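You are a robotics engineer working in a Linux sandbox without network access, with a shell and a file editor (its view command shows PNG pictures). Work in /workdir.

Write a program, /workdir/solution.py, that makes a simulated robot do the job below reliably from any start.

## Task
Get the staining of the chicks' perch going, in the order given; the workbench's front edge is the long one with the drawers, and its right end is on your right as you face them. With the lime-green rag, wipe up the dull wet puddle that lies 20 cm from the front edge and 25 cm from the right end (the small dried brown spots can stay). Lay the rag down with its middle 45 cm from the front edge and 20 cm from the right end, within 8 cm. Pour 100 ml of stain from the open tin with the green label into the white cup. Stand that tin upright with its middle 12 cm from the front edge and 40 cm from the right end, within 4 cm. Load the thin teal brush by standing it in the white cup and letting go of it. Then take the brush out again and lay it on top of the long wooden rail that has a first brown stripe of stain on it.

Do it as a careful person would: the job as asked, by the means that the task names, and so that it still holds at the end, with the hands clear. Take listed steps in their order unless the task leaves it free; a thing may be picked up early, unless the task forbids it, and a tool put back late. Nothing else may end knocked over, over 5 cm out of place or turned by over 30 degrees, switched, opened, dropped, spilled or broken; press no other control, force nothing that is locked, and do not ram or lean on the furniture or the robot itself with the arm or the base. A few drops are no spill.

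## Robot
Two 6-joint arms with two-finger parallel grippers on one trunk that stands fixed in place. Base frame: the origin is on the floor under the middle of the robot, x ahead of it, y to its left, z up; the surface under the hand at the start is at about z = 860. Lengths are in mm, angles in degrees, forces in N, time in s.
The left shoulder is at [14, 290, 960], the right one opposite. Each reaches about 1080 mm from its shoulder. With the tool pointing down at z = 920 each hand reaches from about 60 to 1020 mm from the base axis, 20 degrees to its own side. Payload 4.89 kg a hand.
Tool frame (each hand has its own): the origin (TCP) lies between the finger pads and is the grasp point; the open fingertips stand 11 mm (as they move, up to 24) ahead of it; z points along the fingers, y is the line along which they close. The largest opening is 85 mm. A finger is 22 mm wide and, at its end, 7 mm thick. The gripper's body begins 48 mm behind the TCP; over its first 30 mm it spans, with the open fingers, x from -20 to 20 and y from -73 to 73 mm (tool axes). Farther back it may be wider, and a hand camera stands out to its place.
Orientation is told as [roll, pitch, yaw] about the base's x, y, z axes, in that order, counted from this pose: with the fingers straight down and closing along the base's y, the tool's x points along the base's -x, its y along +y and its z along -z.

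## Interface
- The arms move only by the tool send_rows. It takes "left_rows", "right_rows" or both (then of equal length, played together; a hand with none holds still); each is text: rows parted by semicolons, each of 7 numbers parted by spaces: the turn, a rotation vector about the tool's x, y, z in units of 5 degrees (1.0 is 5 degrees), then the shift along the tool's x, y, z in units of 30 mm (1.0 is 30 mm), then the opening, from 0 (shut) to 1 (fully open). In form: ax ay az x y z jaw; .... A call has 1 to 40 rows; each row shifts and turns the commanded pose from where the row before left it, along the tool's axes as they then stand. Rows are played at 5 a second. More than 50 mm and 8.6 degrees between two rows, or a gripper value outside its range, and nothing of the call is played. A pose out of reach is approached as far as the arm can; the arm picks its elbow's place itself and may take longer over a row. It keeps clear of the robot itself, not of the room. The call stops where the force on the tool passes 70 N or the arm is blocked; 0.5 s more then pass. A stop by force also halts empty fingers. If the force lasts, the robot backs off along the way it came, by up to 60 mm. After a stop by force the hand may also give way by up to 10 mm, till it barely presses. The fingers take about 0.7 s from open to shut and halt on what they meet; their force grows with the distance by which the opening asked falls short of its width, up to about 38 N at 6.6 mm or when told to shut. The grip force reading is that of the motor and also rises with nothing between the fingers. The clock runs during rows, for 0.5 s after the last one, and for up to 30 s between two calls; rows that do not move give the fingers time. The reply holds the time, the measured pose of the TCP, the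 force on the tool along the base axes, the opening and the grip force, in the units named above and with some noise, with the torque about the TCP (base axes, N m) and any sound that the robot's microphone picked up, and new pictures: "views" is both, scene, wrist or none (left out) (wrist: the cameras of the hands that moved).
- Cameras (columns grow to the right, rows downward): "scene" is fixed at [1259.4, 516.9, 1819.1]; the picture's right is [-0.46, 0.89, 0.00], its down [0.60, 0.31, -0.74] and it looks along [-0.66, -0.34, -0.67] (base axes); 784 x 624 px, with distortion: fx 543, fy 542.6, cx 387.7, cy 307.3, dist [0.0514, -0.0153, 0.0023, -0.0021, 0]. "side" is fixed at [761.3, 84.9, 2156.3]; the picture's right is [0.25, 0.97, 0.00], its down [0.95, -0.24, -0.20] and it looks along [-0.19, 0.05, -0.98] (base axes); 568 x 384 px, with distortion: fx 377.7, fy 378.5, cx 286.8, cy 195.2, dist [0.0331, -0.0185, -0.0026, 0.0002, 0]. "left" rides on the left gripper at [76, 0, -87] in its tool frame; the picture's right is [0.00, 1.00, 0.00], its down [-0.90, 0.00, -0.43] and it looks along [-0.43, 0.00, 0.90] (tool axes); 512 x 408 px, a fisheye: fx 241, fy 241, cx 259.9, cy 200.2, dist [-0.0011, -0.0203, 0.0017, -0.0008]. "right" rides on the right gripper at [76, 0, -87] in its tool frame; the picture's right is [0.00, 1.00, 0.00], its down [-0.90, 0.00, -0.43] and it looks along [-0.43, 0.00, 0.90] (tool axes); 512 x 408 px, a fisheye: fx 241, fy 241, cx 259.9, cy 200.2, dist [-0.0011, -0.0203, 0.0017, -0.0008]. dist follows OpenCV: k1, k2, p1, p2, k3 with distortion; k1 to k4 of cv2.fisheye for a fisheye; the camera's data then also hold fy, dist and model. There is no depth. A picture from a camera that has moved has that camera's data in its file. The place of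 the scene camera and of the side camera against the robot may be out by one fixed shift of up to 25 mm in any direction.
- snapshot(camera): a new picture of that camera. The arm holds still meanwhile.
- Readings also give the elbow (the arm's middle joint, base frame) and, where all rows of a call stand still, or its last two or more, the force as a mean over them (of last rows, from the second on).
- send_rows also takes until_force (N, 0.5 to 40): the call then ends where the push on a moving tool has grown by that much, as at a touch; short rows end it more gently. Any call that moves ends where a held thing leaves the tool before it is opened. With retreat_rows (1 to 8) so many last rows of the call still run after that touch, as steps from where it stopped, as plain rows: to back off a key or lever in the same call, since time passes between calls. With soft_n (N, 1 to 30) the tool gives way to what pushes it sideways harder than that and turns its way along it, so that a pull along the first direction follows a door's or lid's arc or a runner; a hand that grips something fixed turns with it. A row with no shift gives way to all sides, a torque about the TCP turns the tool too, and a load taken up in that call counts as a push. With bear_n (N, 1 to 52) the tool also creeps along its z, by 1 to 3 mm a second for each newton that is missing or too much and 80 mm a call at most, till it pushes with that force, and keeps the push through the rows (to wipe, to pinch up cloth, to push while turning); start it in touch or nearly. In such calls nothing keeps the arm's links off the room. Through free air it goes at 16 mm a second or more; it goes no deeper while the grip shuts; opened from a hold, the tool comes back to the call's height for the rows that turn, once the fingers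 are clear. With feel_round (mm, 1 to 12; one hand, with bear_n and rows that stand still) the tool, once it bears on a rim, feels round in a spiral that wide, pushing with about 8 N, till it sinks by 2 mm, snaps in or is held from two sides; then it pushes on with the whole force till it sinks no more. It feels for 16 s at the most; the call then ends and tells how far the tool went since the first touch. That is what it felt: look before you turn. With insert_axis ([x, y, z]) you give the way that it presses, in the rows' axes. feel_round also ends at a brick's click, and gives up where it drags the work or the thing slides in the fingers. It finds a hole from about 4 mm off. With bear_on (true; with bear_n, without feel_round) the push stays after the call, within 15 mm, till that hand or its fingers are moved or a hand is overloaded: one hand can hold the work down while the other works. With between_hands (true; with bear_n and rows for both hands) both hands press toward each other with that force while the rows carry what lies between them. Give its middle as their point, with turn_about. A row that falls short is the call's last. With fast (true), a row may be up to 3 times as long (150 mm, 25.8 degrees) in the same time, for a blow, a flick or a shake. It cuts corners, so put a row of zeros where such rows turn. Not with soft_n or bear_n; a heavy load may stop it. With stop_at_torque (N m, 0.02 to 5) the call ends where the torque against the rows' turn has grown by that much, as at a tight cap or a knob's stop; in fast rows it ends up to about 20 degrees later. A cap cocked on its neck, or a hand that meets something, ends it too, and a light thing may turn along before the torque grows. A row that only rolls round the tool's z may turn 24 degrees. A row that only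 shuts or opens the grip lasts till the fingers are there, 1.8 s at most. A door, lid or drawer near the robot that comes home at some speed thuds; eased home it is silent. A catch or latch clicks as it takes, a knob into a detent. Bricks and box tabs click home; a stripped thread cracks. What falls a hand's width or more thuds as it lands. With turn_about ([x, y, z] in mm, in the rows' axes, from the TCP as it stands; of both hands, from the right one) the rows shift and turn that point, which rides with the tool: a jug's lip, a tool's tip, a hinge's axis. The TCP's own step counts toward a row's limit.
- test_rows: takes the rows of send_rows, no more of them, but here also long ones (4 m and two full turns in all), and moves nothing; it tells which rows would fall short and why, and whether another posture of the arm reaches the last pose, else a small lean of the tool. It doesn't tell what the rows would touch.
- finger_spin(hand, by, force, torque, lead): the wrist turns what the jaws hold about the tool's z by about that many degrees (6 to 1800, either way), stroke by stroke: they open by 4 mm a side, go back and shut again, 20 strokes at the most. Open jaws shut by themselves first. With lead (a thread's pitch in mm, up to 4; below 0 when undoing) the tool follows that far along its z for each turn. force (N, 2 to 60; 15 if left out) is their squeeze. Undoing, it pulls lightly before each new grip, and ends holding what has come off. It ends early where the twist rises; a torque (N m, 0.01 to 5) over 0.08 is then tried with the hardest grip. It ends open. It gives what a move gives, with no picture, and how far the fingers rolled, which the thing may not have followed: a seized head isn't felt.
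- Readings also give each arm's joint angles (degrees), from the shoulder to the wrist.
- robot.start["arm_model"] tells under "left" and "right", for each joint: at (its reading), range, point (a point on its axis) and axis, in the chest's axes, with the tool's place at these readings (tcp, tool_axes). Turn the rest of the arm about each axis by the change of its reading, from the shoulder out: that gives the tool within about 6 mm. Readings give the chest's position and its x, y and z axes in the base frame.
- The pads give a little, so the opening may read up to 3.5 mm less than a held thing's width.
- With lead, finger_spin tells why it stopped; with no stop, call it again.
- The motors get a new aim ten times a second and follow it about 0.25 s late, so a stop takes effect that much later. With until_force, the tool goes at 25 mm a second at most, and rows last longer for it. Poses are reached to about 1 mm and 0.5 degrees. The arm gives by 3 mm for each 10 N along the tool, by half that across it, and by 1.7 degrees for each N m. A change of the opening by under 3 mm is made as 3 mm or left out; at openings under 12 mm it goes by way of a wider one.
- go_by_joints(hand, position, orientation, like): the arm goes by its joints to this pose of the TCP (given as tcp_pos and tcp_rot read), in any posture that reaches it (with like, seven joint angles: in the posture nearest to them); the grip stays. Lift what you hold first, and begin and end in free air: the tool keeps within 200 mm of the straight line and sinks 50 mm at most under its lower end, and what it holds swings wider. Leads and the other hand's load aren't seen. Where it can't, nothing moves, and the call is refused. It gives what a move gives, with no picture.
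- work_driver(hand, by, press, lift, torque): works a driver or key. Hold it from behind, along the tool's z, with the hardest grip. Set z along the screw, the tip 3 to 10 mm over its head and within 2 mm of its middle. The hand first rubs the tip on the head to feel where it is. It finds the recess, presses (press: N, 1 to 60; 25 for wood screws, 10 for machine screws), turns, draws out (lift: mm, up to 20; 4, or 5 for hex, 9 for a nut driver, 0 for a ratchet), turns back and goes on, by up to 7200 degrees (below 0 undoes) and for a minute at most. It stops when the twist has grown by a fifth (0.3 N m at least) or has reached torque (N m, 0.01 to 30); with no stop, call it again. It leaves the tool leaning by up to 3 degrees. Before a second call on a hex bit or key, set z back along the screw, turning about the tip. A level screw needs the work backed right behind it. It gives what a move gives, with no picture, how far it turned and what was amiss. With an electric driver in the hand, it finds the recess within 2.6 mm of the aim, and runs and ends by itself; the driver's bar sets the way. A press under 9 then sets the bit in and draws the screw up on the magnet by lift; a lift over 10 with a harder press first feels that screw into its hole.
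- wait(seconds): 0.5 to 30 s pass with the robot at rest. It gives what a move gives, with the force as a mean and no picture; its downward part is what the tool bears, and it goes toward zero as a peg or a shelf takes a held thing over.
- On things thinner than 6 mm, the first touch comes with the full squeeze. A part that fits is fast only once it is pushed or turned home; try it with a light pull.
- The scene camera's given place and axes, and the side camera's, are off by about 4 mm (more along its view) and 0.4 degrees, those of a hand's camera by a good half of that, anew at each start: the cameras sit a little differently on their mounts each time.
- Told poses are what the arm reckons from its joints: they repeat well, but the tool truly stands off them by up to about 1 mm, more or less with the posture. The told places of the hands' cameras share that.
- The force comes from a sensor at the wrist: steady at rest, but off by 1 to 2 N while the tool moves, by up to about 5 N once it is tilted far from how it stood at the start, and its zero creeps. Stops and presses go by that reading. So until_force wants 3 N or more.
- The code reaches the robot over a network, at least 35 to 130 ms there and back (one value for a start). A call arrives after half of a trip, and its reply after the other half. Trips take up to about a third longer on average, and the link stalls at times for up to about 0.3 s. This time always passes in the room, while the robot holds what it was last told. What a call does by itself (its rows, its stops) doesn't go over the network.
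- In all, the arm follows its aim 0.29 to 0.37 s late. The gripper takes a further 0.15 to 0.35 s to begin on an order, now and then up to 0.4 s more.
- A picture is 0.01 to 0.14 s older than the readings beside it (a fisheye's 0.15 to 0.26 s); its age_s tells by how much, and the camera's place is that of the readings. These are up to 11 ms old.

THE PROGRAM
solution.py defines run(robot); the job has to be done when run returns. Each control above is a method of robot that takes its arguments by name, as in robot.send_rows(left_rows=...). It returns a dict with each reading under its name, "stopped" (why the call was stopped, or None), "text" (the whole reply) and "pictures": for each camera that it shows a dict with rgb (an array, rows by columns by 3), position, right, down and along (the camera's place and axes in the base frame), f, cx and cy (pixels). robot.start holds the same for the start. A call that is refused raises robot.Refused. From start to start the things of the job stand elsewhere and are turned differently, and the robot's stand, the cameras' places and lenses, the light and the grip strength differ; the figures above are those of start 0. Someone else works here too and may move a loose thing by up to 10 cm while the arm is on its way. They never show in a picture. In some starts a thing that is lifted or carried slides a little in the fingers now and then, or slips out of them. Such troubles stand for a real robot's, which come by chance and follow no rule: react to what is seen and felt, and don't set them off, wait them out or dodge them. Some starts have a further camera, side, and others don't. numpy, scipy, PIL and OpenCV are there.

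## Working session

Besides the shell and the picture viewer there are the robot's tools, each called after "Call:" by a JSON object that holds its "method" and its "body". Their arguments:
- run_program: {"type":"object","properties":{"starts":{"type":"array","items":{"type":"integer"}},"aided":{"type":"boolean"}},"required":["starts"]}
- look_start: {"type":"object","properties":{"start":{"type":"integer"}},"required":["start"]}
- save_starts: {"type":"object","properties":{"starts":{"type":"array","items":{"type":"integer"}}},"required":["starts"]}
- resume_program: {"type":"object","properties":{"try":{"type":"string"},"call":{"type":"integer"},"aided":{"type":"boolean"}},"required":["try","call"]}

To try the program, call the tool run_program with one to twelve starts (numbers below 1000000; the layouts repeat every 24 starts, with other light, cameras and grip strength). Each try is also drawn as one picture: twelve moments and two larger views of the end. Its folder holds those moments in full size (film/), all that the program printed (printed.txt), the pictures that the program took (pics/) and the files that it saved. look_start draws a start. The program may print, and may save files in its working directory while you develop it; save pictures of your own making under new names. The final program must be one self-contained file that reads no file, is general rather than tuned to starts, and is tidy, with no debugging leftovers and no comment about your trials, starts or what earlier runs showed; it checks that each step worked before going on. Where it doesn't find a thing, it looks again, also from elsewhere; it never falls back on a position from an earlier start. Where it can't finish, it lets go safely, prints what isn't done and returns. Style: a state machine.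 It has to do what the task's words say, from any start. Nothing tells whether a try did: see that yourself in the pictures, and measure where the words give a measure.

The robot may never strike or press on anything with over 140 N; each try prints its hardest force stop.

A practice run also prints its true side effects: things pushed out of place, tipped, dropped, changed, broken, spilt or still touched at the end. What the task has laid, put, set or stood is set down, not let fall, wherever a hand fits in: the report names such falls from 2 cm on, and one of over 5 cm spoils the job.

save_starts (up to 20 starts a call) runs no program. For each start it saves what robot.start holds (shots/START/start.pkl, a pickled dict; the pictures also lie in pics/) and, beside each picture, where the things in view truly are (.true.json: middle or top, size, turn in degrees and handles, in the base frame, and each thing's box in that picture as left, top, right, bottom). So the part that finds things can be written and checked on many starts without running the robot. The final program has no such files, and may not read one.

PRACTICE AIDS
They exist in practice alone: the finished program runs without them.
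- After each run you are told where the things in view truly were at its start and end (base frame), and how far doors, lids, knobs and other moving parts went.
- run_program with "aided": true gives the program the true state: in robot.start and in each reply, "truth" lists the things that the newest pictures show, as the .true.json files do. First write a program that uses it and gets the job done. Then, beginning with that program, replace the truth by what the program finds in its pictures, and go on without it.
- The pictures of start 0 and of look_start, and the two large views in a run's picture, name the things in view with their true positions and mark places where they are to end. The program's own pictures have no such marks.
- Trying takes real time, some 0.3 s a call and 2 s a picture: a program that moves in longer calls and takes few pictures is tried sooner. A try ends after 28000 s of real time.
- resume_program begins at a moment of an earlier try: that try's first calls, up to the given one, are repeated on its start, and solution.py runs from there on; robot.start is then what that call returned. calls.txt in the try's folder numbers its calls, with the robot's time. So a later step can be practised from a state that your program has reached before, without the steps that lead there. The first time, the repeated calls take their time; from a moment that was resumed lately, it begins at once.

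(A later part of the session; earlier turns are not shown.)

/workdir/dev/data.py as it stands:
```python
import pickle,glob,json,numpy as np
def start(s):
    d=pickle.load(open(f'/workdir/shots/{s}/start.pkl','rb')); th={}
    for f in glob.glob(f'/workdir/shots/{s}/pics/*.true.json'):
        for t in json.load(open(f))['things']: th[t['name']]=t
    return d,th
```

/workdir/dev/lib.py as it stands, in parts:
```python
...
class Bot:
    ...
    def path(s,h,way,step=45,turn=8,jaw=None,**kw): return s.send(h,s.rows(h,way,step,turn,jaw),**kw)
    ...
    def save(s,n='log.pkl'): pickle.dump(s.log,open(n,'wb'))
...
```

```bash
cd /workdir && sed -n 800,1130p solution.py
```

```text
    def seek_cup(self):
        middle = self.bench.point((250, 600))
        return self.search(self.left, "cup", lambda view: find_cup(view, middle, 300))

    def watch_cup(self):
        """Sets the left hand's camera beside the cup and reads the level before the pour."""
        if self.right.holds():
            self.right.go(tin_pose(self.tin, TIN_CARRY, self.bite), step=15, swing=2.5)
        self.left.jaw = 0.0
        self.cup = self.close_in(self.left, "cup", self.seek_cup(), watch_pose,
                                 lambda view, cup: find_cup(view, cup, 110), 15)
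        if self.first_level is None:
            self.first_level = self.read_level()
        self.watching = True
        return self.resume()

    def read_level(self):
        for _ in range(3):
            view = self.left.look()
            if rim_near(view, self.cup, CUP_EDGES, 6) is None:
                break
            level = find_level(view, self.cup)
            if level is not None:
                return level
            self.left.wait(1.0)
        self.watching = False
        raise Trouble("the cup has moved, or its level is not to be seen")

    def poured(self):
        level = self.read_level()
        return np.pi * cup_bore((level + self.first_level) / 2) ** 2 * (level - self.first_level) / 1000

    def seek_tin(self):
        middle = self.bench.point((280, 450))
        return self.search(self.right, "tin", lambda view: find_tin(view, middle, 300))

    def take_tin(self):
        """Pinches the tin's wall, as the tin is too wide for the fingers."""
        arm = self.right
        arm.jaw = 0.4
        self.tin = self.close_in(arm, "tin", self.seek_tin(), lambda place: tin_pose(place, TIN_TOP + 80),
                                 lambda view, place: find_tin(view, place, 110), 12)
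        arm.go(tin_pose(self.tin, TIN_TOP + 40), step=20)
        if rim_near(arm.look(), self.tin, TIN_EDGES, 13) is None:
            raise Trouble("the tin has moved")
        if arm.touch(40, 6):
            raise Trouble("the fingers met the tin's rim")
        arm.grip(0.0)
        self.rest[arm], self.first_label = (arm.position, TIN_AXES), self.tin_label()
        self.bite, self.steepest = TIN_BITE, CARRY_TILT
        if not arm.holds() or self.first_label is None:
            arm.grip(0.4)
            raise Trouble("the fingers missed the tin's wall")
        arm.rise(arm.position[2] + 15, step=6)
        self.check_tin_hold()
        return self.resume()

    def tin_label(self):
        return label_depth(self.right.look_at_load(), np.array([0.0, TIN_WALL, TIN_BITE]))

    def check_tin_hold(self):
        """Notes how far the tin has slid down in the fingers."""
        self.check_hold(self.right, "tin")
        label = self.tin_label()
        if label is not None:
            slid = label - self.first_label
            self.bite = TIN_BITE - (min(slid, 28.0) if slid > 4 else 0.0)

    def tilt_tin(self, start, end, swing):
        tilts = np.linspace(start, end, 2 + int(abs(end - start) / 3))
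        self.right.go(*(pour_pose(self.cup, tilt, self.bite) for tilt in tilts), step=15, swing=swing)

    def pour(self):
        """Tilts the tin step by step, each time by most of what the cup still lacks."""
        arm = self.right
        arm.go(tin_pose(self.tin, TIN_CARRY, self.bite), step=15, swing=2.5)
        self.check_tin_hold()
        if self.bite < -8:
            self.put_down(arm)
            raise Trouble("the tin has slid too far in the fingers")
        arm.go(pour_pose(self.cup, CARRY_TILT, self.bite), step=15, swing=2.5)
        tilt, poured, gained = CARRY_TILT, self.poured(), 0.0
        try:
            while poured < POUR_ML - GULP / 2:
                self.check_tin_hold()
                still_running = 0.2 * max(gained, 0.0)
                dose = np.clip(0.85 * (POUR_ML - poured - still_running), 2.0, 40.0)
                before, tilt = tilt, next_tilt(self.steepest, dose)
                self.tilt_tin(before, tilt, 1.5)
                arm.wait(3.5 if poured > 3 else 2.0)
                self.steepest = tilt
                gained = self.poured() - poured
                poured += gained
            self.done.add(POUR)
        finally:
            self.tilt_tin(tilt, CARRY_TILT, 3.0)
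        print(f"Poured {self.poured():.0f} ml.")
        return "stand_tin"

    def tin_goal(self):
        """The tin's place, shifted within its tolerance if the cup stands close to it."""
        goal = self.bench.point(TIN_PLACE)
        shift = CUP_RIM + TIN_RIM + 8 - apart(goal, self.cup)
        if shift > 26:
            raise Trouble("the cup stands on the tin's place")
        return goal + max(shift, 0.0) * heading(bearing(goal - self.cup))

    def stand_tin(self):
        arm, goal = self.right, self.tin_goal()
        self.check_tin_hold()
        arm.rise(TIN_CARRY - self.bite, step=15)
        arm.go(tin_pose(goal, TIN_CARRY, self.bite), step=15, swing=2.5)
        self.check_tin_hold()
        arm.go(tin_pose(goal, TIN_TOP + 20, self.bite), step=15)
        if not arm.touch(40, 4):
            raise Trouble("the tin did not meet the bench")
        arm.grip(0.4)
        arm.go(tin_pose(goal, TIN_TOP + 80), step=20)
        return "check_tin"

    def check_tin(self):
        goal = self.bench.point(TIN_PLACE)
        tin = find_tin(self.right.look(), goal, 60)
        if tin is None or apart(tin, goal) > 30:
            raise Trouble("the tin does not stand at its place")
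        self.done.add(STAND_TIN)
        self.watching = False
        self.right.park()
        return self.resume()

    # ---- the brush

    def seek_rail(self):
        near, angles = self.bench.point((330, 900)), np.arange(0.0, 180.0, 2.0)
        self.rail = self.search(self.left, "rail", lambda view: find_rail(view, near, (120, 240), 720, angles))
        return self.resume()

    def seek_brush(self):
        self.left.jaw = 0.3
        return self.search(self.left, "brush", self.lying_brush)

    def lying_brush(self, view, _=None):
        return find_lying_brush(view, self.bench)

    def over_brush(self, brush, height=125.0):
        """The pose over the brush's handle, the camera on the side of the bristles as far as the wrist turns."""
        ferrule, way = brush
        position = ferrule - (BRUSH_HOLD - BRUSH_HEAD) * way + height * UP
        return self.left.upright(position, np.clip(self.left.twist(position, tool_axes(-UP, way)), -172, 172))

    def lean_over_brush(self, brush, height=125.0):
        """The pose over that end of the handle which is farther from the obstacle, the wrist leaning away."""
        ferrule, way = brush
        middle = ferrule - 50 * way
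        out = way if way @ (middle - self.obstacle) > 0 else -way
        return middle + 42 * out + height * UP, leaning_axes(out)

    def is_cramped(self, brush):
        """Whether the arm's base or the cup keeps an upright hand from the handle; notes which."""
        for place, room in ((self.left.base, BASE_ROOM), (self.cup, CUP_ROOM)):
            if place is not None and apart(self.over_brush(brush)[0], place) < room:
                self.obstacle = place
                return True
        return False

    def pinch_brush(self, brush, pose_for):
        """Comes down on the lying brush, looking again on the way, and lifts it a little."""
        arm = self.left
        arm.go(pose_for(brush, 65))
        seen = self.lying_brush(arm.look())
        if seen is None or apart(seen[0], brush[0]) > 12:
            raise Trouble("the brush has moved")
        if arm.touch(60, 4):
            arm.go((arm.position + 1.2 * UP, arm.axes))
        arm.grip(0.0)
        self.rest[arm] = arm.position, arm.axes
        arm.rise(arm.position[2] + 25, step=10)
        self.check_hold(arm, "brush")

    def take_brush(self):
        brush = self.seek_brush()
        if not self.is_cramped(brush):
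            brush = self.close_in(self.left, "brush", brush, self.over_brush, self.lying_brush, 15)
        if self.is_cramped(brush):
            return "shift_brush"
        self.pinch_brush(brush, self.over_brush)
        self.check_brush_hold()
        return self.resume()

    def shift_brush(self):
        """Lays a brush that an upright hand can't get at on the free strip before the rail."""
        arm = self.left
        brush = self.close_in(arm, "brush", self.seek_brush(), self.lean_over_brush, self.lying_brush, 15)
        self.pinch_brush(brush, self.lean_over_brush)
        self.rest[arm] = self.bench.point((150, 970), BENCH_Z + 27), leaning_axes(heading(self.bench.angle + 90))
        self.put_down(arm, BENCH_Z + 120)
        arm.rise(TRAVEL_Z, step=20)
        return "take_brush"

    def check_brush_hold(self):
        """Notes where the brush's tip is, as the brush may slide and turn in the fingers."""
        self.check_hold(self.left, "brush")
        depth = FINGERTIP - BRUSH_RADIUS
        held = find_held_brush(self.left.look_at_load(), depth)
        if held is None or held[0] < BRUSH_HOLD - 18:
            self.put_down(self.left)
            raise Trouble("the brush sits badly in the fingers")
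        reach, self.droop = held
        self.tip_in_tool = turn([0, -1, 0], self.droop) @ [reach, 0.0, 0.0] + [0.0, 0.0, depth]

    def dip_pose(self, cup, ahead, z, slope):
        """The pose that holds the brush's tip so far from the cup's middle toward the arm's base."""
        way = heading(bearing(self.left.base - cup))
        return brush_pose(at_height(cup, z) + ahead * way, way, slope - self.droop, self.tip_in_tool)

    def over_cup(self, cup):
        return self.dip_pose(cup, 60, CUP_TOP + 50, max(20.0, self.droop))

    def stand_brush(self):
        """Leads the tip to the foot of the near wall and the handle to just over the far rim, and lets go."""
        arm = self.left
        if self.cup is None:
            self.cup = self.seek_cup()
        self.brush_at_cup = True
        position, axes = self.over_cup(self.cup)
        arm.travel(at_height(position, BRUSH_CARRY), axes)
        self.check_brush_hold()
        near, self.cup = self.cup, None
        self.cup = self.close_in(arm, "cup", near, self.over_cup, lambda view, place: find_cup(view, place, 110), 12)
        self.check_brush_hold()
        arm.go(self.dip_pose(self.cup, 5, CUP_TOP + 13, 47), step=20, swing=5)
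        arm.go(self.dip_pose(self.cup, 32, BENCH_Z + 9, 45), step=10)
        if rim_near(arm.look(), self.cup, CUP_EDGES, 14) is None:
            raise Trouble("the cup has moved")
        arm.grip(0.4)
        arm.go(backed_off((arm.position, arm.axes), 60), step=15)
        return "retake_brush"

    def standing_brush(self, view):
        cup = find_cup(view, self.cup, 30)
        self.cup = self.cup if cup is None else cup
        return find_standing_brush(view, self.cup)

    def retake_brush(self):
        arm = self.left
        arm.jaw, self.brush_at_cup = 0.4, False
        self.tip_in_tool, self.droop = np.array([BRUSH_HOLD, 0.0, 12.0]), 0.0
        if self.cup is None:
            self.cup = self.seek_cup()
        arm.travel(*backed_off(self.dip_pose(self.cup, 32, BENCH_Z + 9, 45), 67))
        arm.wait(2.5)
        brush = self.standing_brush(arm.look())
        if brush is None:
            raise Trouble("the brush does not stand in the cup")
        self.done.add(LOAD)
        self.brush_at_cup = True

        def grip_pose(standing):
            tip, upward = standing
            return brush_pose(tip, heading(bearing(-upward)), np.degrees(np.arcsin(upward[2])), self.tip_in_tool)

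        brush = self.close_in(arm, "brush", brush, lambda standing: backed_off(grip_pose(standing), 55),
                              lambda view, _: self.standing_brush(view), 12)
        arm.go(grip_pose(brush), step=10)
        arm.grip(0.0)
        self.rest[arm] = arm.position, arm.axes
        self.check_hold(arm, "brush")
        way = heading(bearing(-brush[1]))
        arm.go(brush_pose(at_height(self.cup, CUP_TOP + 13) + 5 * way, way, 47, self.tip_in_tool), step=10)
        arm.wait(2.0)
        arm.go(brush_pose(at_height(self.cup, CUP_TOP + 100) + 5 * way, way, 0, self.tip_in_tool), step=20, swing=5)
        self.check_hold(arm, "brush")
        self.brush_at_cup = False
        return "lay_brush"

    def over_rail(self, rail, height=60.0):
        """The pose that holds the brush along the rail's middle, whichever way the wrist turns less."""
        middle, way = rail
        poses = [(middle - 42 * end + height * UP, tool_axes(-UP, end)) for end in (way, -way)]
        return min(poses, key=lambda pose: abs(self.left.twist(*pose)))

    @staticmethod
    def rail_below(view, rail):
        """The rail, shifted a little sideways to where this close picture shows it."""
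        middle, way = rail
        side = np.cross(UP, way)
        below = view.position - side * ((view.position - middle) @ side)
        seen = find_rail(view, below, (25, 36), 150, bearing(way) + np.arange(-8.0, 8.1, 2.0))
        return seen and (middle + side * ((seen[0] - middle) @ side), way)

    def lay_brush(self):
        arm = self.left
        near, self.rail = self.rail, None
        self.rail = self.close_in(arm, "rail", near, self.over_rail, self.rail_below, 16)
        self.rest[arm] = self.over_rail(self.rail, FINGERTIP)
        arm.go(self.over_rail(self.rail, FINGERTIP + 14), step=10)
        if not arm.touch(24, 3):
            raise Trouble("the brush did not meet the rail")
        self.check_hold(arm, "brush")
        arm.grip(0.3)
        arm.go(self.over_rail(self.rail, 130), step=20)
        return "check_brush"

    def check_brush(self):
        view = self.left.look()
        brush, self.rail = self.lying_brush(view), self.rail_below(view, self.rail)
        if brush is None or self.rail is None:
            raise Trouble("the brush is not to be seen on the rail")
        (ferrule, way), (middle, along) = brush, self.rail
        aside = [abs(np.cross(ferrule + reach * way - middle, along)[2]) for reach in (BRUSH_HEAD, -BRUSH_HANDLE)]
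        if max(aside) > RAIL_WIDTH / 2 or ferrule[2] < BENCH_Z + 20:
            raise Trouble("the brush does not lie on the rail")
        self.done.add(LAY_BRUSH)
        self.left.park()
        return "review"

    def review(self):
        """Makes sure that the rag and the tin are still at their places."""
        self.right.jaw = 1.0
        rag = self.search(self.right, "rag", lambda view: find_rag(view, self.bench))
        if apart(rag, self.bench.point(RAG_PLACE)) > 75:
            self.done.discard(LAY_RAG)
            raise Trouble("the rag is no longer at its place")
        if apart(self.seek_tin(), self.bench.point(TIN_PLACE)) > 35:
            self.done.discard(STAND_TIN)
            raise Trouble("the tin is no longer at its place")
        return "end"


def run(robot):
    Job(robot).work()
```

```bash
cd /workdir && time python dev/fake.py 2>&1 | tail -30; cat dev/wrap.py | head -50; tail -3 solution.py
```

```text
0 t 245 calls 84 pics 56 ['Poured 96 ml.', 'The job is done.'] {} {} 
1 t 254 calls 85 pics 56 ['Poured 96 ml.', 'The job is done.'] {} {} 
2 t 247 calls 84 pics 56 ['Poured 96 ml.', 'The job is done.'] {} {} 
3 t 248 calls 84 pics 56 ['Poured 96 ml.', 'The job is done.'] {} {} 
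4 t 249 calls 85 pics 56 ['Poured 96 ml.', 'The job is done.'] {} {} 
5 t 254 calls 85 pics 56 ['Poured 96 ml.', 'The job is done.'] {} {} 
6 t 248 calls 85 pics 56 ['Poured 96 ml.', 'The job is done.'] {} {} 
7 t 248 calls 85 pics 56 ['Poured 96 ml.', 'The job is done.'] {} {} 
8 t 247 calls 84 pics 56 ['Poured 96 ml.', 'The job is done.'] {} {} 
9 t 248 calls 84 pics 56 ['Poured 96 ml.', 'The job is done.'] {} {} 
10 t 245 calls 84 pics 56 ['Poured 96 ml.', 'The job is done.'] {} {} 
11 t 248 calls 84 pics 56 ['Poured 96 ml.', 'The job is done.'] {} {} 
12 t 248 calls 85 pics 56 ['Poured 96 ml.', 'The job is done.'] {} {} 
13 t 246 calls 84 pics 56 ['Poured 96 ml.', 'The job is done.'] {} {} 
14 t 246 calls 85 pics 56 ['Poured 96 ml.', 'The job is done.'] {} {} 
15 t 250 calls 85 pics 56 ['Poured 96 ml.', 'The job is done.'] {} {} 
16 t 247 calls 84 pics 56 ['Poured 96 ml.', 'The job is done.'] {} {} 
17 t 248 calls 85 pics 56 ['Poured 96 ml.', 'The job is done.'] {} {} 
18 t 249 calls 85 pics 56 ['Poured 96 ml.', 'The job is done.'] {} {} 
19 t 285 calls 99 pics 60 ['Poured 96 ml.', 'The job is done.'] {} {} shifted
20 t 250 calls 85 pics 56 ['Poured 96 ml.', 'The job is done.'] {} {} 
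21 t 248 calls 85 pics 56 ['Poured 96 ml.', 'The job is done.'] {} {} 
22 t 253 calls 85 pics 56 ['Poured 96 ml.', 'The job is done.'] {} {} 
23 t 250 calls 85 pics 56 ['Poured 96 ml.', 'The job is done.'] {} {} 


# ================================================================ development wrapper
import pickle as _pickle, sys as _sys, traceback as _tb
class _Rec:
    def __init__(s,robot):
        s._r=robot; s.start=robot.start; s.Refused=robot.Refused; s.log=[]; s.n=0; s.rd={}; s.calls=[]; s.truth={}; s.tag=None
        s._keep(robot.start)
    def _keep(s,r):
        s.rd.update({k:v for k,v in r.items() if k.startswith(('left_','right_')) or k=='t'})
        T=r.get('truth') or []
        if isinstance(T,dict): T=T.get('things',[])
        for t in T: s.truth[t['name']]=t
        return {t['name']:t for t in T}
    def __getattr__(s,name):
        f=getattr(s._r,name)
        def call(**k):
            r=f(**k); s.n+=1; T=s._keep(r)
            fr=_sys._getframe(1); names=[]
            while fr and len(names)<8:
                n=fr.f_code.co_name
                if n in('run','_run','work'): break
                names.append(n); fr=fr.f_back
            tag=s.tag or '/'.join(n for n in names[::-1] if n not in('look','play','<lambda>','call'))
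            s.calls.append(dict(n=s.n,name=name,tag=tag,opts={a:b for a,b in k.items() if not a.endswith('rows')},side=[a[:-5] for a in k if a.endswith('rows')],stopped=r.get('stopped'),text=r.get('text'),rd=dict(s.rd)))
            for c,p in (r.get('pictures') or {}).items():
                s.log.append(dict(n=s.n,tag=tag,cam=c,pic=dict(p),truth=T,rd=dict(s.rd)))
            return r
        return call
_run=run
def run(robot):
    rec=_Rec(robot)
    try: _run(rec)
    except Exception as e:
        open('tb.txt','w').write(_tb.format_exc()); print('CRASH',repr(e)[:150],_tb.extract_tb(e.__traceback__)[-1].lineno)
    finally:
        _pickle.dump(rec.log,open('log.pkl','wb')); _pickle.dump(rec.calls,open('calls.pkl','wb'))

def run(robot):
    Job(robot).work()
real	0m15.661s
user	0m14.521s
sys	0m0.105s
```

Call:
{"method": "run_program", "body": {"starts": [111,112,113,114,115,116,117,118,119,120,121,122], "aided": false}}

```text
start 111: the program ran to its end; ended at 285 s after 153 calls; force stops 0; side effects: none; picture: runs/018_start111/film.png
truly, at the start (base frame, mm): microfibre rag middle [822.0, -412.0, 863.0], its own corners [[688.0, -293.0, 863.0], [701.0, -536.0, 863.0], [947.0, -526.0, 863.0], [935.0, -282.0, 863.0]], 100% lying open; workbench top [595.0, 220.0, 860.0], turned -90.0 degrees; open stain tin middle [457.0, -125.0, 918.0], turned 115.0 degrees; stain cup middle [368.0, 25.0, 896.0], turned -34.0 degrees; teal brush middle [334.0, 234.0, 865.0], turned -107.0 degrees; long perch rail middle [527.0, 345.0, 879.0], turned -92.0 degrees
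truly, at the end (base frame, mm): microfibre rag middle [664.0, -353.0, 882.0], its own corners [[615.0, -335.0, 862.0], [596.0, -414.0, 862.0], [733.0, -389.0, 862.0], [728.0, -402.0, 863.0]], 26% lying open; workbench top [595.0, 220.0, 860.0], turned -90.0 degrees; open stain tin middle [335.0, -179.0, 918.0], turned 114.0 degrees; stain cup middle [368.0, 25.0, 896.0], turned -34.0 degrees; teal brush middle [529.0, 360.0, 903.0], turned -93.0 degrees; long perch rail middle [527.0, 345.0, 879.0], turned -92.0 degrees; stirring stick middle [285.0, 570.0, 862.0], turned -90.0 degrees; marking pencil middle [650.0, 531.0, 864.0], turned -94.0 degrees
truly, parts that move: right bench drawer slides from 0 (shut) to 330 (open) mm: 0 at the start, 0 to 0 on the way, 0 at the end; middle bench drawer slides from 0 (shut) to 330 (open) mm: 0 at the start, 0 to 0 on the way, 0 at the end; drill chuck turns from 0 (shut) to 360 (open) degrees: 0 at the start, 0 to 0 on the way, 0 at the end; drill trigger slides from 0 (shut) to 8 (open) mm: -0 at the start, -0 to -0 on the way, -0 at the end; drill direction switch slides from 0 (shut) to 8 (open) mm: 0 at the start, 0 to 0 on the way, 0 at the end
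Poured 99 ml.
The job is done.

start 112: the program ran to its end; ended at 278 s after 151 calls; force stops 0; side effects: none; picture: runs/018_start112/film.png
truly, at the start (base frame, mm): microfibre rag middle [872.0, -312.0, 863.0], its own corners [[738.0, -193.0, 863.0], [751.0, -437.0, 863.0], [997.0, -426.0, 863.0], [985.0, -183.0, 863.0]], 100% lying open; workbench top [645.0, 320.0, 860.0], turned -90.0 degrees; open stain tin middle [580.0, -40.0, 918.0], turned -90.0 degrees; stain cup middle [448.0, 66.0, 896.0], turned 7.0 degrees; teal brush middle [379.0, 369.0, 865.0], turned -136.0 degrees; long perch rail middle [590.0, 450.0, 879.0], turned -90.0 degrees
truly, at the end (base frame, mm): microfibre rag middle [705.0, -313.0, 883.0], its own corners [[668.0, -297.0, 863.0], [685.0, -319.0, 863.0], [746.0, -329.0, 863.0], [752.0, -247.0, 863.0]], 27% lying open; workbench top [645.0, 320.0, 860.0], turned -90.0 degrees; open stain tin middle [377.0, -79.0, 918.0], turned -87.0 degrees; stain cup middle [448.0, 66.0, 896.0], turned 7.0 degrees; teal brush middle [588.0, 427.0, 903.0], turned -90.0 degrees; long perch rail middle [590.0, 450.0, 879.0], turned -90.0 degrees; stirring stick middle [335.0, 670.0, 862.0], turned -90.0 degrees
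truly, parts that move: right bench drawer slides from 0 (shut) to 330 (open) mm: 0 at the start, 0 to 0 on the way, 0 at the end; middle bench drawer slides from 0 (shut) to 330 (open) mm: 0 at the start, 0 to 0 on the way, 0 at the end; drill chuck turns from 0 (shut) to 360 (open) degrees: 0 at the start, 0 to 0 on the way, 0 at the end; drill trigger slides from 0 (shut) to 8 (open) mm: -0 at the start, -0 to -0 on the way, -0 at the end
Poured 99 ml.
The job is done.

start 113: the program ran to its end; ended at 276 s after 152 calls; force stops 0; side effects: none; picture: runs/018_start113/film.png
truly, at the start (base frame, mm): microfibre rag middle [822.0, -262.0, 863.0], its own corners [[688.0, -143.0, 863.0], [701.0, -387.0, 863.0], [947.0, -376.0, 863.0], [935.0, -133.0, 863.0]], 100% lying open; workbench top [595.0, 370.0, 860.0], turned -90.0 degrees; open stain tin middle [455.0, -7.0, 918.0], turned -159.0 degrees; stain cup middle [394.0, 188.0, 896.0], turned -10.0 degrees; teal brush middle [371.0, 381.0, 865.0], turned 177.0 degrees; long perch rail middle [540.0, 500.0, 879.0], turned -90.0 degrees; red brush middle [650.0, 230.0, 865.0], turned -86.0 degrees; sanding block middle [685.0, 470.0, 875.0], turned -96.0 degrees; wide paint brush middle [715.0, 220.0, 868.0], turned -87.0 degrees
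truly, at the end (base frame, mm): microfibre rag middle [652.0, -252.0, 878.0], its own corners [[579.0, -243.0, 864.0], [631.0, -268.0, 862.0], [716.0, -225.0, 863.0], [694.0, -236.0, 863.0]], 30% lying open; workbench top [595.0, 370.0, 860.0], turned -90.0 degrees; open stain tin middle [328.0, -33.0, 918.0], turned -153.0 degrees; stain cup middle [394.0, 189.0, 896.0], turned -11.0 degrees; teal brush middle [535.0, 517.0, 903.0], turned -91.0 degrees; long perch rail middle [540.0, 500.0, 879.0], turned -90.0 degrees; stirring stick middle [285.0, 720.0, 862.0], turned -90.0 degrees; middle bench drawer middle [416.0, 370.0, 730.0], slid to 0.0 (shut 0.0, open 330.0); sanding block middle [685.0, 470.0, 875.0], turned -96.0 degrees
truly, parts that move: middle bench drawer slides from 0 (shut) to 330 (open) mm: 0 at the start, 0 to 0 on the way, 0 at the end; right bench drawer slides from 0 (shut) to 330 (open) mm: 0 at the start, 0 to 0 on the way, 0 at the end; drill chuck turns from 0 (shut) to 360 (open) degrees: 0 at the start, 0 to 0 on the way, 0 at the end; drill trigger slides from 0 (shut) to 8 (open) mm: -0 at the start, -0 to -0 on the way, -0 at the end; drill direction switch slides from 0 (shut) to 8 (open) mm: 0 at the start, 0 to 0 on the way, 0 at the end
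Poured 101 ml.
The job is done.

start 114: the program ran to its end; ended at 287 s after 147 calls; force stops 0; side effects: none; picture: runs/018_start114/film.png
truly, at the start (base frame, mm): microfibre rag middle [822.0, -312.0, 863.0], its own corners [[688.0, -193.0, 863.0], [701.0, -436.0, 863.0], [947.0, -426.0, 863.0], [935.0, -182.0, 863.0]], 100% lying open; workbench top [595.0, 320.0, 860.0], turned -90.0 degrees; open stain tin middle [461.0, -59.0, 918.0], turned -54.0 degrees; stain cup middle [372.0, 116.0, 896.0], turned 117.0 degrees; teal brush middle [342.0, 347.0, 865.0], turned -135.0 degrees; long perch rail middle [540.0, 450.0, 879.0], turned -90.0 degrees; red brush middle [650.0, 180.0, 865.0], turned -86.0 degrees
truly, at the end (base frame, mm): microfibre rag middle [654.0, -291.0, 883.0], its own corners [[611.0, -254.0, 863.0], [606.0, -354.0, 863.0], [727.0, -294.0, 863.0], [703.0, -296.0, 862.0]], 27% lying open; workbench top [595.0, 320.0, 860.0], turned -90.0 degrees; open stain tin middle [330.0, -80.0, 918.0], turned -47.0 degrees; stain cup middle [372.0, 116.0, 896.0], turned 117.0 degrees; teal brush middle [540.0, 466.0, 903.0], turned -88.0 degrees; long perch rail middle [540.0, 450.0, 879.0], turned -90.0 degrees; stirring stick middle [285.0, 670.0, 862.0], turned -90.0 degrees; sanding block middle [685.0, 420.0, 875.0], turned -96.0 degrees; middle bench drawer middle [416.0, 320.0, 730.0], slid to 0.0 (shut 0.0, open 330.0)
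truly, parts that move: middle bench drawer slides from 0 (shut) to 330 (open) mm: 0 at the start, 0 to 0 on the way, 0 at the end; right bench drawer slides from 0 (shut) to 330 (open) mm: 0 at the start, 0 to 0 on the way, 0 at the end; drill chuck turns from 0 (shut) to 360 (open) degrees: 0 at the start, 0 to 0 on the way, 0 at the end; drill trigger slides from 0 (shut) to 8 (open) mm: -0 at the start, -0 to -0 on the way, -0 at the end; drill direction switch slides from 0 (shut) to 8 (open) mm: 0 at the start, 0 to 0 on the way, 0 at the end
Poured 98 ml.
The job is done.

start 115: the program ran to its end; ended at 312 s after 169 calls; force stops 0; side effects: none; picture: runs/018_start115/film.png
truly, at the start (base frame, mm): microfibre rag middle [822.0, -262.0, 863.0], its own corners [[688.0, -143.0, 863.0], [701.0, -386.0, 863.0], [947.0, -376.0, 863.0], [935.0, -132.0, 863.0]], 100% lying open; workbench top [595.0, 370.0, 860.0], turned -90.0 degrees; open stain tin middle [491.0, 30.0, 918.0], turned -165.0 degrees; stain cup middle [395.0, 178.0, 896.0], turned 75.0 degrees; teal brush middle [289.0, 427.0, 865.0], turned -1.0 degrees; long perch rail middle [540.0, 500.0, 879.0], turned -90.0 degrees; red brush middle [650.0, 230.0, 865.0], turned -86.0 degrees
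truly, at the end (base frame, mm): microfibre rag middle [663.0, -190.0, 878.0], its own corners [[598.0, -216.0, 863.0], [618.0, -219.0, 863.0], [725.0, -206.0, 864.0], [669.0, -183.0, 862.0]], 30% lying open; workbench top [595.0, 370.0, 860.0], turned -90.0 degrees; open stain tin middle [328.0, -25.0, 918.0], turned -163.0 degrees; stain cup middle [395.0, 178.0, 896.0], turned 75.0 degrees; teal brush middle [538.0, 516.0, 903.0], turned -88.0 degrees; long perch rail middle [540.0, 500.0, 879.0], turned -90.0 degrees; stirring stick middle [285.0, 720.0, 862.0], turned -90.0 degrees; middle bench drawer middle [416.0, 370.0, 730.0], slid to 0.0 (shut 0.0, open 330.0); sanding block middle [685.0, 470.0, 875.0], turned -96.0 degrees
truly, parts that move: middle bench drawer slides from 0 (shut) to 330 (open) mm: 0 at the start, 0 to 0 on the way, 0 at the end; right bench drawer slides from 0 (shut) to 330 (open) mm: 0 at the start, 0 to 0 on the way, 0 at the end; left bench drawer slides from 0 (shut) to 330 (open) mm: 0 at the start, 0 to 0 on the way, 0 at the end; drill chuck turns from 0 (shut) to 360 (open) degrees: 0 at the start, 0 to 0 on the way, 0 at the end; drill trigger slides from 0 (shut) to 8 (open) mm: -0 at the start, -0 to -0 on the way, -0 at the end; drill direction switch slides from 0 (shut) to 8 (open) mm: 0 at the start, 0 to 0 on the way, 0 at the end
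Poured 96 ml.
The job is done.

start 116: the program ran to its end; ended at 280 s after 153 calls; force stops 0; side effects: none; picture: runs/018_start116/film.png
truly, at the start (base frame, mm): microfibre rag middle [822.0, -312.0, 863.0], its own corners [[688.0, -193.0, 863.0], [701.0, -437.0, 863.0], [947.0, -426.0, 863.0], [935.0, -183.0, 863.0]], 100% lying open; workbench top [595.0, 320.0, 860.0], turned -90.0 degrees; open stain tin middle [473.0, -38.0, 918.0], turned 7.0 degrees; stain cup middle [390.0, 100.0, 896.0], turned -90.0 degrees; teal brush middle [353.0, 407.0, 865.0], turned -104.0 degrees; long perch rail middle [540.0, 450.0, 879.0], turned -90.0 degrees; red brush middle [650.0, 180.0, 865.0], turned -86.0 degrees; sanding block middle [685.0, 420.0, 875.0], turned -96.0 degrees; wide paint brush middle [715.0, 170.0, 868.0], turned -87.0 degrees; wing nut middle [800.0, 410.0, 870.0], turned -50.0 degrees
truly, at the end (base frame, mm): microfibre rag middle [660.0, -301.0, 880.0], its own corners [[584.0, -238.0, 863.0], [633.0, -348.0, 863.0], [706.0, -313.0, 869.0], [695.0, -272.0, 863.0]], 31% lying open; workbench top [595.0, 320.0, 860.0], turned -90.0 degrees; open stain tin middle [333.0, -76.0, 918.0], turned 3.0 degrees; stain cup middle [391.0, 101.0, 896.0], turned -91.0 degrees; teal brush middle [548.0, 430.0, 903.0], turned -86.0 degrees; long perch rail middle [540.0, 450.0, 879.0], turned -90.0 degrees; stirring stick middle [285.0, 670.0, 862.0], turned -90.0 degrees; sanding block middle [685.0, 420.0, 875.0], turned -96.0 degrees; middle bench drawer middle [416.0, 320.0, 730.0], slid to 0.0 (shut 0.0, open 330.0)
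truly, parts that move: middle bench drawer slides from 0 (shut) to 330 (open) mm: 0 at the start, 0 to 0 on the way, 0 at the end; right bench drawer slides from 0 (shut) to 330 (open) mm: 0 at the start, 0 to 0 on the way, 0 at the end; left bench drawer slides from 0 (shut) to 330 (open) mm: 0 at the start, 0 to 0 on the way, 0 at the end; drill chuck turns from 0 (shut) to 360 (open) degrees: 0 at the start, 0 to 0 on the way, 0 at the end; drill trigger slides from 0 (shut) to 8 (open) mm: -0 at the start, -0 to -0 on the way, -0 at the end; drill direction switch slides from 0 (shut) to 8 (open) mm: 0 at the start, 0 to 0 on the way, 0 at the end
Poured 97 ml.
The job is done.

start 117: the program ran to its end; ended at 290 s after 152 calls; force stops 0; side effects: none; picture: runs/018_start117/film.png
truly, at the start (base frame, mm): microfibre rag middle [922.0, -462.0, 863.0], its own corners [[788.0, -343.0, 863.0], [801.0, -586.0, 863.0], [1047.0, -576.0, 863.0], [1035.0, -332.0, 863.0]], 100% lying open; workbench top [695.0, 170.0, 860.0], turned -90.0 degrees; open stain tin middle [579.0, -201.0, 918.0], turned -161.0 degrees; stain cup middle [526.0, -36.0, 896.0], turned 5.0 degrees; teal brush middle [376.0, 139.0, 865.0], turned -153.0 degrees; long perch rail middle [640.0, 300.0, 879.0], turned -90.0 degrees; red brush middle [750.0, 30.0, 865.0], turned -86.0 degrees
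truly, at the end (base frame, mm): microfibre rag middle [758.0, -403.0, 883.0], its own corners [[707.0, -392.0, 863.0], [696.0, -473.0, 862.0], [840.0, -413.0, 863.0], [842.0, -366.0, 863.0]], 26% lying open; workbench top [695.0, 170.0, 860.0], turned -90.0 degrees; open stain tin middle [432.0, -228.0, 918.0], turned -155.0 degrees; stain cup middle [526.0, -36.0, 896.0], turned 5.0 degrees; teal brush middle [639.0, 321.0, 903.0], turned -92.0 degrees; long perch rail middle [640.0, 300.0, 879.0], turned -90.0 degrees; stirring stick middle [385.0, 520.0, 862.0], turned -90.0 degrees
truly, parts that move: right bench drawer slides from 0 (shut) to 330 (open) mm: 0 at the start, 0 to 0 on the way, 0 at the end; middle bench drawer slides from 0 (shut) to 330 (open) mm: 0 at the start, 0 to 0 on the way, 0 at the end; drill chuck turns from 0 (shut) to 360 (open) degrees: 0 at the start, 0 to 0 on the way, 0 at the end; drill trigger slides from 0 (shut) to 8 (open) mm: -0 at the start, -0 to -0 on the way, -0 at the end; drill direction switch slides from 0 (shut) to 8 (open) mm: 0 at the start, 0 to 0 on the way, 0 at the end
Poured 105 ml.
The job is done.

start 118: the program ran to its end; ended at 286 s after 151 calls; force stops 0; side effects: none; picture: runs/018_start118/film.png
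truly, at the start (base frame, mm): microfibre rag middle [822.0, -362.0, 863.0], its own corners [[688.0, -243.0, 863.0], [701.0, -487.0, 863.0], [947.0, -476.0, 863.0], [935.0, -233.0, 863.0]], 100% lying open; workbench top [595.0, 270.0, 860.0], turned -90.0 degrees; open stain tin middle [505.0, -68.0, 918.0], turned -5.0 degrees; stain cup middle [409.0, 74.0, 896.0], turned -178.0 degrees; teal brush middle [331.0, 267.0, 865.0], turned -47.0 degrees; long perch rail middle [573.0, 405.0, 879.0], turned 91.0 degrees
truly, at the end (base frame, mm): microfibre rag middle [658.0, -290.0, 881.0], its own corners [[574.0, -317.0, 863.0], [627.0, -325.0, 863.0], [727.0, -303.0, 863.0], [674.0, -283.0, 862.0]], 27% lying open; workbench top [595.0, 270.0, 860.0], turned -90.0 degrees; open stain tin middle [327.0, -127.0, 918.0], turned -2.0 degrees; stain cup middle [409.0, 74.0, 896.0], turned -178.0 degrees; teal brush middle [577.0, 437.0, 903.0], turned -90.0 degrees; long perch rail middle [573.0, 405.0, 879.0], turned 91.0 degrees; stirring stick middle [285.0, 620.0, 862.0], turned -90.0 degrees; sanding block middle [685.0, 370.0, 875.0], turned -96.0 degrees
truly, parts that move: right bench drawer slides from 0 (shut) to 330 (open) mm: 0 at the start, 0 to 0 on the way, 0 at the end; middle bench drawer slides from 0 (shut) to 330 (open) mm: 0 at the start, 0 to 0 on the way, 0 at the end; drill chuck turns from 0 (shut) to 360 (open) degrees: 0 at the start, 0 to 0 on the way, 0 at the end; drill trigger slides from 0 (shut) to 8 (open) mm: -0 at the start, -0 to -0 on the way, -0 at the end
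Poured 99 ml.
The job is done.

start 119: the program ran to its end; ended at 286 s after 153 calls; force stops 0; side effects: none; picture: runs/018_start119/film.png
truly, at the start (base frame, mm): microfibre rag middle [872.0, -412.0, 863.0], its own corners [[738.0, -293.0, 863.0], [751.0, -536.0, 863.0], [997.0, -526.0, 863.0], [985.0, -282.0, 863.0]], 100% lying open; workbench top [645.0, 220.0, 860.0], turned -90.0 degrees; open stain tin middle [552.0, -124.0, 918.0], turned 111.0 degrees; stain cup middle [393.0, -11.0, 896.0], turned -75.0 degrees; teal brush middle [299.0, 100.0, 865.0], turned -91.0 degrees; long perch rail middle [527.0, 340.0, 879.0], turned -92.0 degrees; right bench drawer middle [466.0, -240.0, 730.0], slid to 0.0 (shut 0.0, open 330.0)
truly, at the end (base frame, mm): microfibre rag middle [717.0, -347.0, 881.0], its own corners [[664.0, -330.0, 863.0], [641.0, -400.0, 862.0], [784.0, -397.0, 863.0], [756.0, -406.0, 862.0]], 27% lying open; workbench top [645.0, 220.0, 860.0], turned -90.0 degrees; open stain tin middle [382.0, -177.0, 918.0], turned 112.0 degrees; stain cup middle [394.0, -10.0, 896.0], turned -76.0 degrees; teal brush middle [524.0, 365.0, 903.0], turned -93.0 degrees; long perch rail middle [527.0, 340.0, 879.0], turned -92.0 degrees; stirring stick middle [335.0, 570.0, 862.0], turned -90.0 degrees
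truly, parts that move: right bench drawer slides from 0 (shut) to 330 (open) mm: 0 at the start, 0 to 0 on the way, 0 at the end; middle bench drawer slides from 0 (shut) to 330 (open) mm: 0 at the start, 0 to 0 on the way, 0 at the end; drill chuck turns from 0 (shut) to 360 (open) degrees: 0 at the start, 0 to 0 on the way, 0 at the end; drill trigger slides from 0 (shut) to 8 (open) mm: -0 at the start, -0 to -0 on the way, -0 at the end; drill direction switch slides from 0 (shut) to 8 (open) mm: 0 at the start, 0 to 0 on the way, 0 at the end
Poured 95 ml.
The job is done.

start 120: the program ran to its end; ended at 304 s after 165 calls; force stops 0; side effects: none; picture: runs/018_start120/film.png
truly, at the start (base frame, mm): microfibre rag middle [822.0, -362.0, 863.0], its own corners [[688.0, -243.0, 863.0], [701.0, -487.0, 863.0], [947.0, -476.0, 863.0], [935.0, -233.0, 863.0]], 100% lying open; workbench top [595.0, 270.0, 860.0], turned -90.0 degrees; open stain tin middle [482.0, -95.0, 918.0], turned 155.0 degrees; stain cup middle [381.0, 47.0, 896.0], turned -104.0 degrees; teal brush middle [375.0, 336.0, 865.0], turned -164.0 degrees; long perch rail middle [540.0, 400.0, 879.0], turned -90.0 degrees; red brush middle [650.0, 130.0, 865.0], turned -86.0 degrees; wide paint brush middle [715.0, 120.0, 868.0], turned -87.0 degrees
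truly, at the end (base frame, mm): microfibre rag middle [648.0, -334.0, 879.0], its own corners [[586.0, -319.0, 866.0], [637.0, -343.0, 862.0], [713.0, -327.0, 865.0], [662.0, -297.0, 863.0]], 32% lying open; workbench top [595.0, 270.0, 860.0], turned -90.0 degrees; open stain tin middle [327.0, -125.0, 918.0], turned 155.0 degrees; stain cup middle [381.0, 47.0, 896.0], turned -104.0 degrees; teal brush middle [536.0, 412.0, 903.0], turned -91.0 degrees; long perch rail middle [540.0, 400.0, 879.0], turned -90.0 degrees; stirring stick middle [285.0, 620.0, 862.0], turned -90.0 degrees; sanding block middle [685.0, 370.0, 875.0], turned -96.0 degrees
truly, parts that move: right bench drawer slides from 0 (shut) to 330 (open) mm: 0 at the start, 0 to 0 on the way, 0 at the end; middle bench drawer slides from 0 (shut) to 330 (open) mm: 0 at the start, 0 to 0 on the way, 0 at the end; drill chuck turns from 0 (shut) to 360 (open) degrees: 0 at the start, 0 to 0 on the way, 0 at the end; drill trigger slides from 0 (shut) to 8 (open) mm: -0 at the start, -0 to -0 on the way, -0 at the end
pour: stopped in row 6 (right hand): the held thing left the tool; the commanded pose is now the measured one
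Poured 102 ml.
The job is done.

start 121: the program ran to its end; ended at 292 s after 152 calls; force stops 0; side effects: none; picture: runs/018_start121/film.png
truly, at the start (base frame, mm): microfibre rag middle [872.0, -412.0, 863.0], its own corners [[738.0, -293.0, 863.0], [751.0, -537.0, 863.0], [997.0, -526.0, 863.0], [985.0, -283.0, 863.0]], 100% lying open; workbench top [645.0, 220.0, 860.0], turned -90.0 degrees; open stain tin middle [580.0, -140.0, 918.0], turned -90.0 degrees; stain cup middle [415.0, 6.0, 896.0], turned 167.0 degrees; teal brush middle [392.0, 235.0, 865.0], turned -36.0 degrees; long perch rail middle [590.0, 350.0, 879.0], turned -90.0 degrees; red brush middle [700.0, 80.0, 865.0], turned -86.0 degrees; wide paint brush middle [765.0, 70.0, 868.0], turned -87.0 degrees
truly, at the end (base frame, mm): microfibre rag middle [712.0, -360.0, 884.0], its own corners [[690.0, -341.0, 863.0], [631.0, -387.0, 863.0], [774.0, -378.0, 862.0], [773.0, -363.0, 863.0]], 28% lying open; workbench top [645.0, 220.0, 860.0], turned -90.0 degrees; open stain tin middle [381.0, -174.0, 918.0], turned -85.0 degrees; stain cup middle [415.0, 6.0, 896.0], turned 167.0 degrees; teal brush middle [589.0, 345.0, 903.0], turned -90.0 degrees; long perch rail middle [590.0, 350.0, 879.0], turned -90.0 degrees; stirring stick middle [335.0, 570.0, 862.0], turned -90.0 degrees
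truly, parts that move: right bench drawer slides from 0 (shut) to 330 (open) mm: 0 at the start, 0 to 0 on the way, 0 at the end; middle bench drawer slides from 0 (shut) to 330 (open) mm: 0 at the start, 0 to 0 on the way, 0 at the end; drill chuck turns from 0 (shut) to 360 (open) degrees: 0 at the start, 0 to 0 on the way, 0 at the end; drill trigger slides from 0 (shut) to 8 (open) mm: -0 at the start, -0 to -0 on the way, -0 at the end
Poured 100 ml.
The job is done.

start 122: the program ran to its end; ended at 283 s after 151 calls; force stops 0; side effects: none; picture: runs/018_start122/film.png
truly, at the start (base frame, mm): microfibre rag middle [922.0, -362.0, 863.0], its own corners [[788.0, -243.0, 863.0], [801.0, -486.0, 863.0], [1047.0, -476.0, 863.0], [1035.0, -232.0, 863.0]], 100% lying open; workbench top [695.0, 270.0, 860.0], turned -90.0 degrees; open stain tin middle [630.0, -90.0, 918.0], turned -90.0 degrees; stain cup middle [502.0, 9.0, 896.0], turned 129.0 degrees; teal brush middle [469.0, 317.0, 865.0], turned -106.0 degrees; long perch rail middle [640.0, 400.0, 879.0], turned -90.0 degrees; red brush middle [750.0, 130.0, 865.0], turned -86.0 degrees
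truly, at the end (base frame, mm): microfibre rag middle [756.0, -324.0, 880.0], its own corners [[753.0, -289.0, 865.0], [670.0, -384.0, 863.0], [810.0, -339.0, 869.0], [790.0, -309.0, 864.0]], 32% lying open; workbench top [695.0, 270.0, 860.0], turned -90.0 degrees; open stain tin middle [434.0, -129.0, 918.0], turned -87.0 degrees; stain cup middle [502.0, 9.0, 896.0], turned 129.0 degrees; teal brush middle [638.0, 417.0, 903.0], turned -91.0 degrees; long perch rail middle [640.0, 400.0, 879.0], turned -90.0 degrees; stirring stick middle [385.0, 620.0, 862.0], turned -90.0 degrees
truly, parts that move: right bench drawer slides from 0 (shut) to 330 (open) mm: 0 at the start, 0 to 0 on the way, 0 at the end; middle bench drawer slides from 0 (shut) to 330 (open) mm: 0 at the start, 0 to 0 on the way, 0 at the end; drill chuck turns from 0 (shut) to 360 (open) degrees: 0 at the start, 0 to 0 on the way, 0 at the end; drill trigger slides from 0 (shut) to 8 (open) mm: -0 at the start, -0 to -0 on the way, -0 at the end; drill direction switch slides from 0 (shut) to 8 (open) mm: 0 at the start, 0 to 0 on the way, 0 at the end
Poured 99 ml.
The job is done.
```

View /workdir/runs/018_start120/film.png

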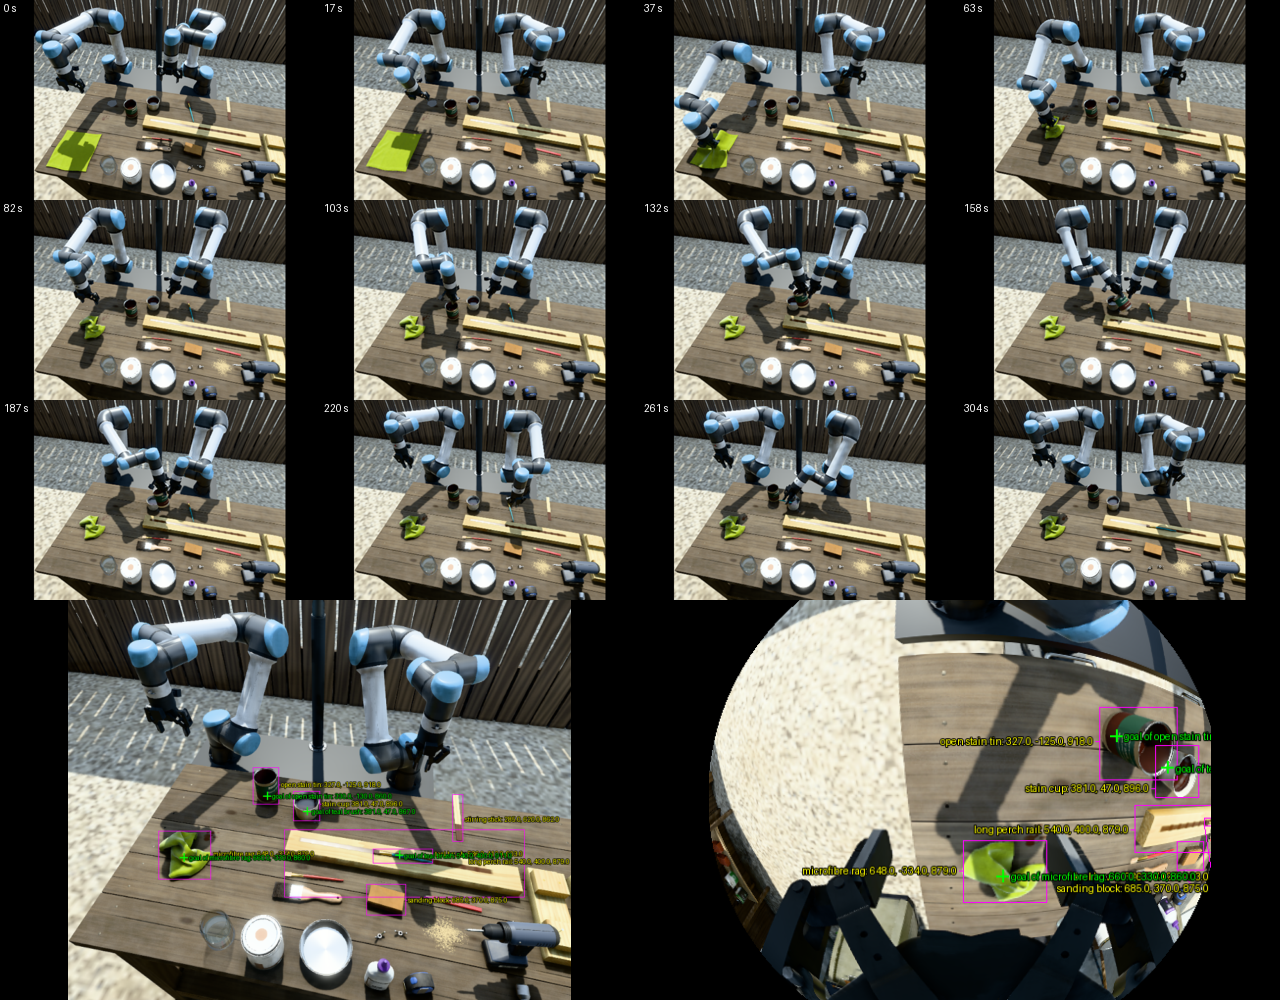

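```bash
cd /workdir; ls runs/018_start120 runs/018_start120/film; ls runs/018_start120/pics | wc -l; sed -n 40,95p runs/018_start120/calls.txt | cut -c1-200
```

```text
runs/018_start120:
calls.txt
film
film.png
pics
printed.txt
solution.py

runs/018_start120/film:
00_0s.png
01_17s.png
02_37s.png
03_63s.png
04_82s.png
05_103s.png
06_132s.png
07_158s.png
08_187s.png
09_220s.png
10_261s.png
11_304s.png
130
40 85.6 s snapshot
41 91.0 s send_rows
42 91.1 s snapshot
43 93.2 s send_rows
44 93.3 s snapshot
45 97.3 s send_rows
46 98.8 s send_rows
47 98.8 s snapshot
48 101.0 s send_rows
49 101.0 s snapshot
50 102.7 s send_rows
51 104.4 s send_rows
52 109.7 s send_rows
53 109.8 s snapshot
54 115.2 s send_rows
55 115.3 s snapshot
56 117.4 s send_rows
57 117.5 s snapshot
58 121.4 s send_rows
59 123.0 s send_rows
60 123.0 s snapshot
61 125.2 s send_rows
62 125.2 s snapshot
63 128.0 s send_rows
64 128.0 s snapshot
65 132.3 s send_rows
66 132.4 s snapshot
67 132.5 s snapshot
68 135.4 s send_rows
69 138.0 s wait
70 138.0 s snapshot
71 138.1 s snapshot
72 140.6 s send_rows
73 143.2 s wait
74 143.2 s snapshot
75 143.3 s snapshot
76 145.8 s send_rows
77 148.4 s wait
78 148.4 s snapshot
79 148.5 s snapshot
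80 150.9 s send_rows
81 153.4 s wait
82 153.5 s snapshot
83 153.5 s snapshot
84 155.9 s send_rows
85 158.4 s wait
86 158.5 s snapshot
87 158.5 s snapshot
88 160.7 s send_rows
89 164.7 s wait
90 164.8 s snapshot
91 164.8 s snapshot
92 167.0 s send_rows
93 171.0 s wait
94 171.1 s snapshot
95 171.2 s snapshot
```

```bash
cd /workdir && ls runs/018_start120/pics | grep png | tr '\n' ' '; python - <<'E'
from PIL import Image
import glob,os
fs=sorted(glob.glob('runs/018_start120/pics/*.png'))
import json
for f in fs[14:26]:
    j=json.load(open(f[:-4]+'.json')); print(os.path.basename(f),[round(x) for x in j['position']])
E
```

```text
000_left.png 000_right.png 000_scene.png 000_side.png 004_right.png 006_right.png 009_right.png 011_right.png 015_right.png 018_right.png 022_right.png 040_right.png 044_right.png 046_left.png 049_left.png 050_left.png 052_right.png 055_right.png 057_right.png 061_right.png 063_right.png 069_right.png 071_right.png 074_right.png 077_right.png 080_right.png 082_right.png 085_left.png 086_right.png 089_left.png 090_right.png 094_left.png 095_right.png 099_left.png 100_right.png 103_left.png 104_right.png 108_left.png 109_right.png 112_left.png 113_right.png 117_left.png 118_right.png 122_left.png 123_right.png 126_left.png 129_left.png 130_right.png 132_right.png 138_right.png 144_left.png 146_left.png 149_left.png 151_left.png 157_left.png 160_left.png 162_left.png 163_left.png 167_left.png 172_left.png 174_left.png 184_left.png 189_left.png 194_right.png 196_right.png 049_left.png [273, 125, 1050]
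050_left.png [273, 125, 1050]
052_right.png [282, -243, 1299]
055_right.png [563, -94, 1135]
057_right.png [572, -98, 1096]
061_right.png [572, -97, 1055]
063_right.png [572, -98, 1070]
069_right.png [282, -244, 1298]
071_right.png [578, -82, 1136]
074_right.png [586, -84, 1096]
077_right.png [587, -83, 1055]
080_right.png [586, -84, 1070]
```

```bash
cd /workdir && python - <<'E'
from PIL import Image
p='runs/018_start120/pics/'
names=['052_right','061_right','063_right','069_right','071_right','080_right']
W=Image.new('RGB',(512*3,408*2))
for i,n in enumerate(names): W.paste(Image.open(p+n+'.png'),(512*(i%3),408*(i//3)))
W.save('v/m1.png')
# end views of all twelve
import glob
W=Image.new('RGB',(480*4,330*3))
for i,s in enumerate(range(111,123)):
    f=sorted(glob.glob(f'runs/018_start{s}/film/*.png'))[-1]
    im=Image.open(f); 
    if i==0: print(im.size)
    w,h=im.size
    W.paste(im.crop((0,int(h*0.25),int(w*0.9),int(h*0.95))).resize((480,330)),(480*(i%4),330*(i//4)))
W.save('v/m2.png')
E
```

```text
(640, 400)
```

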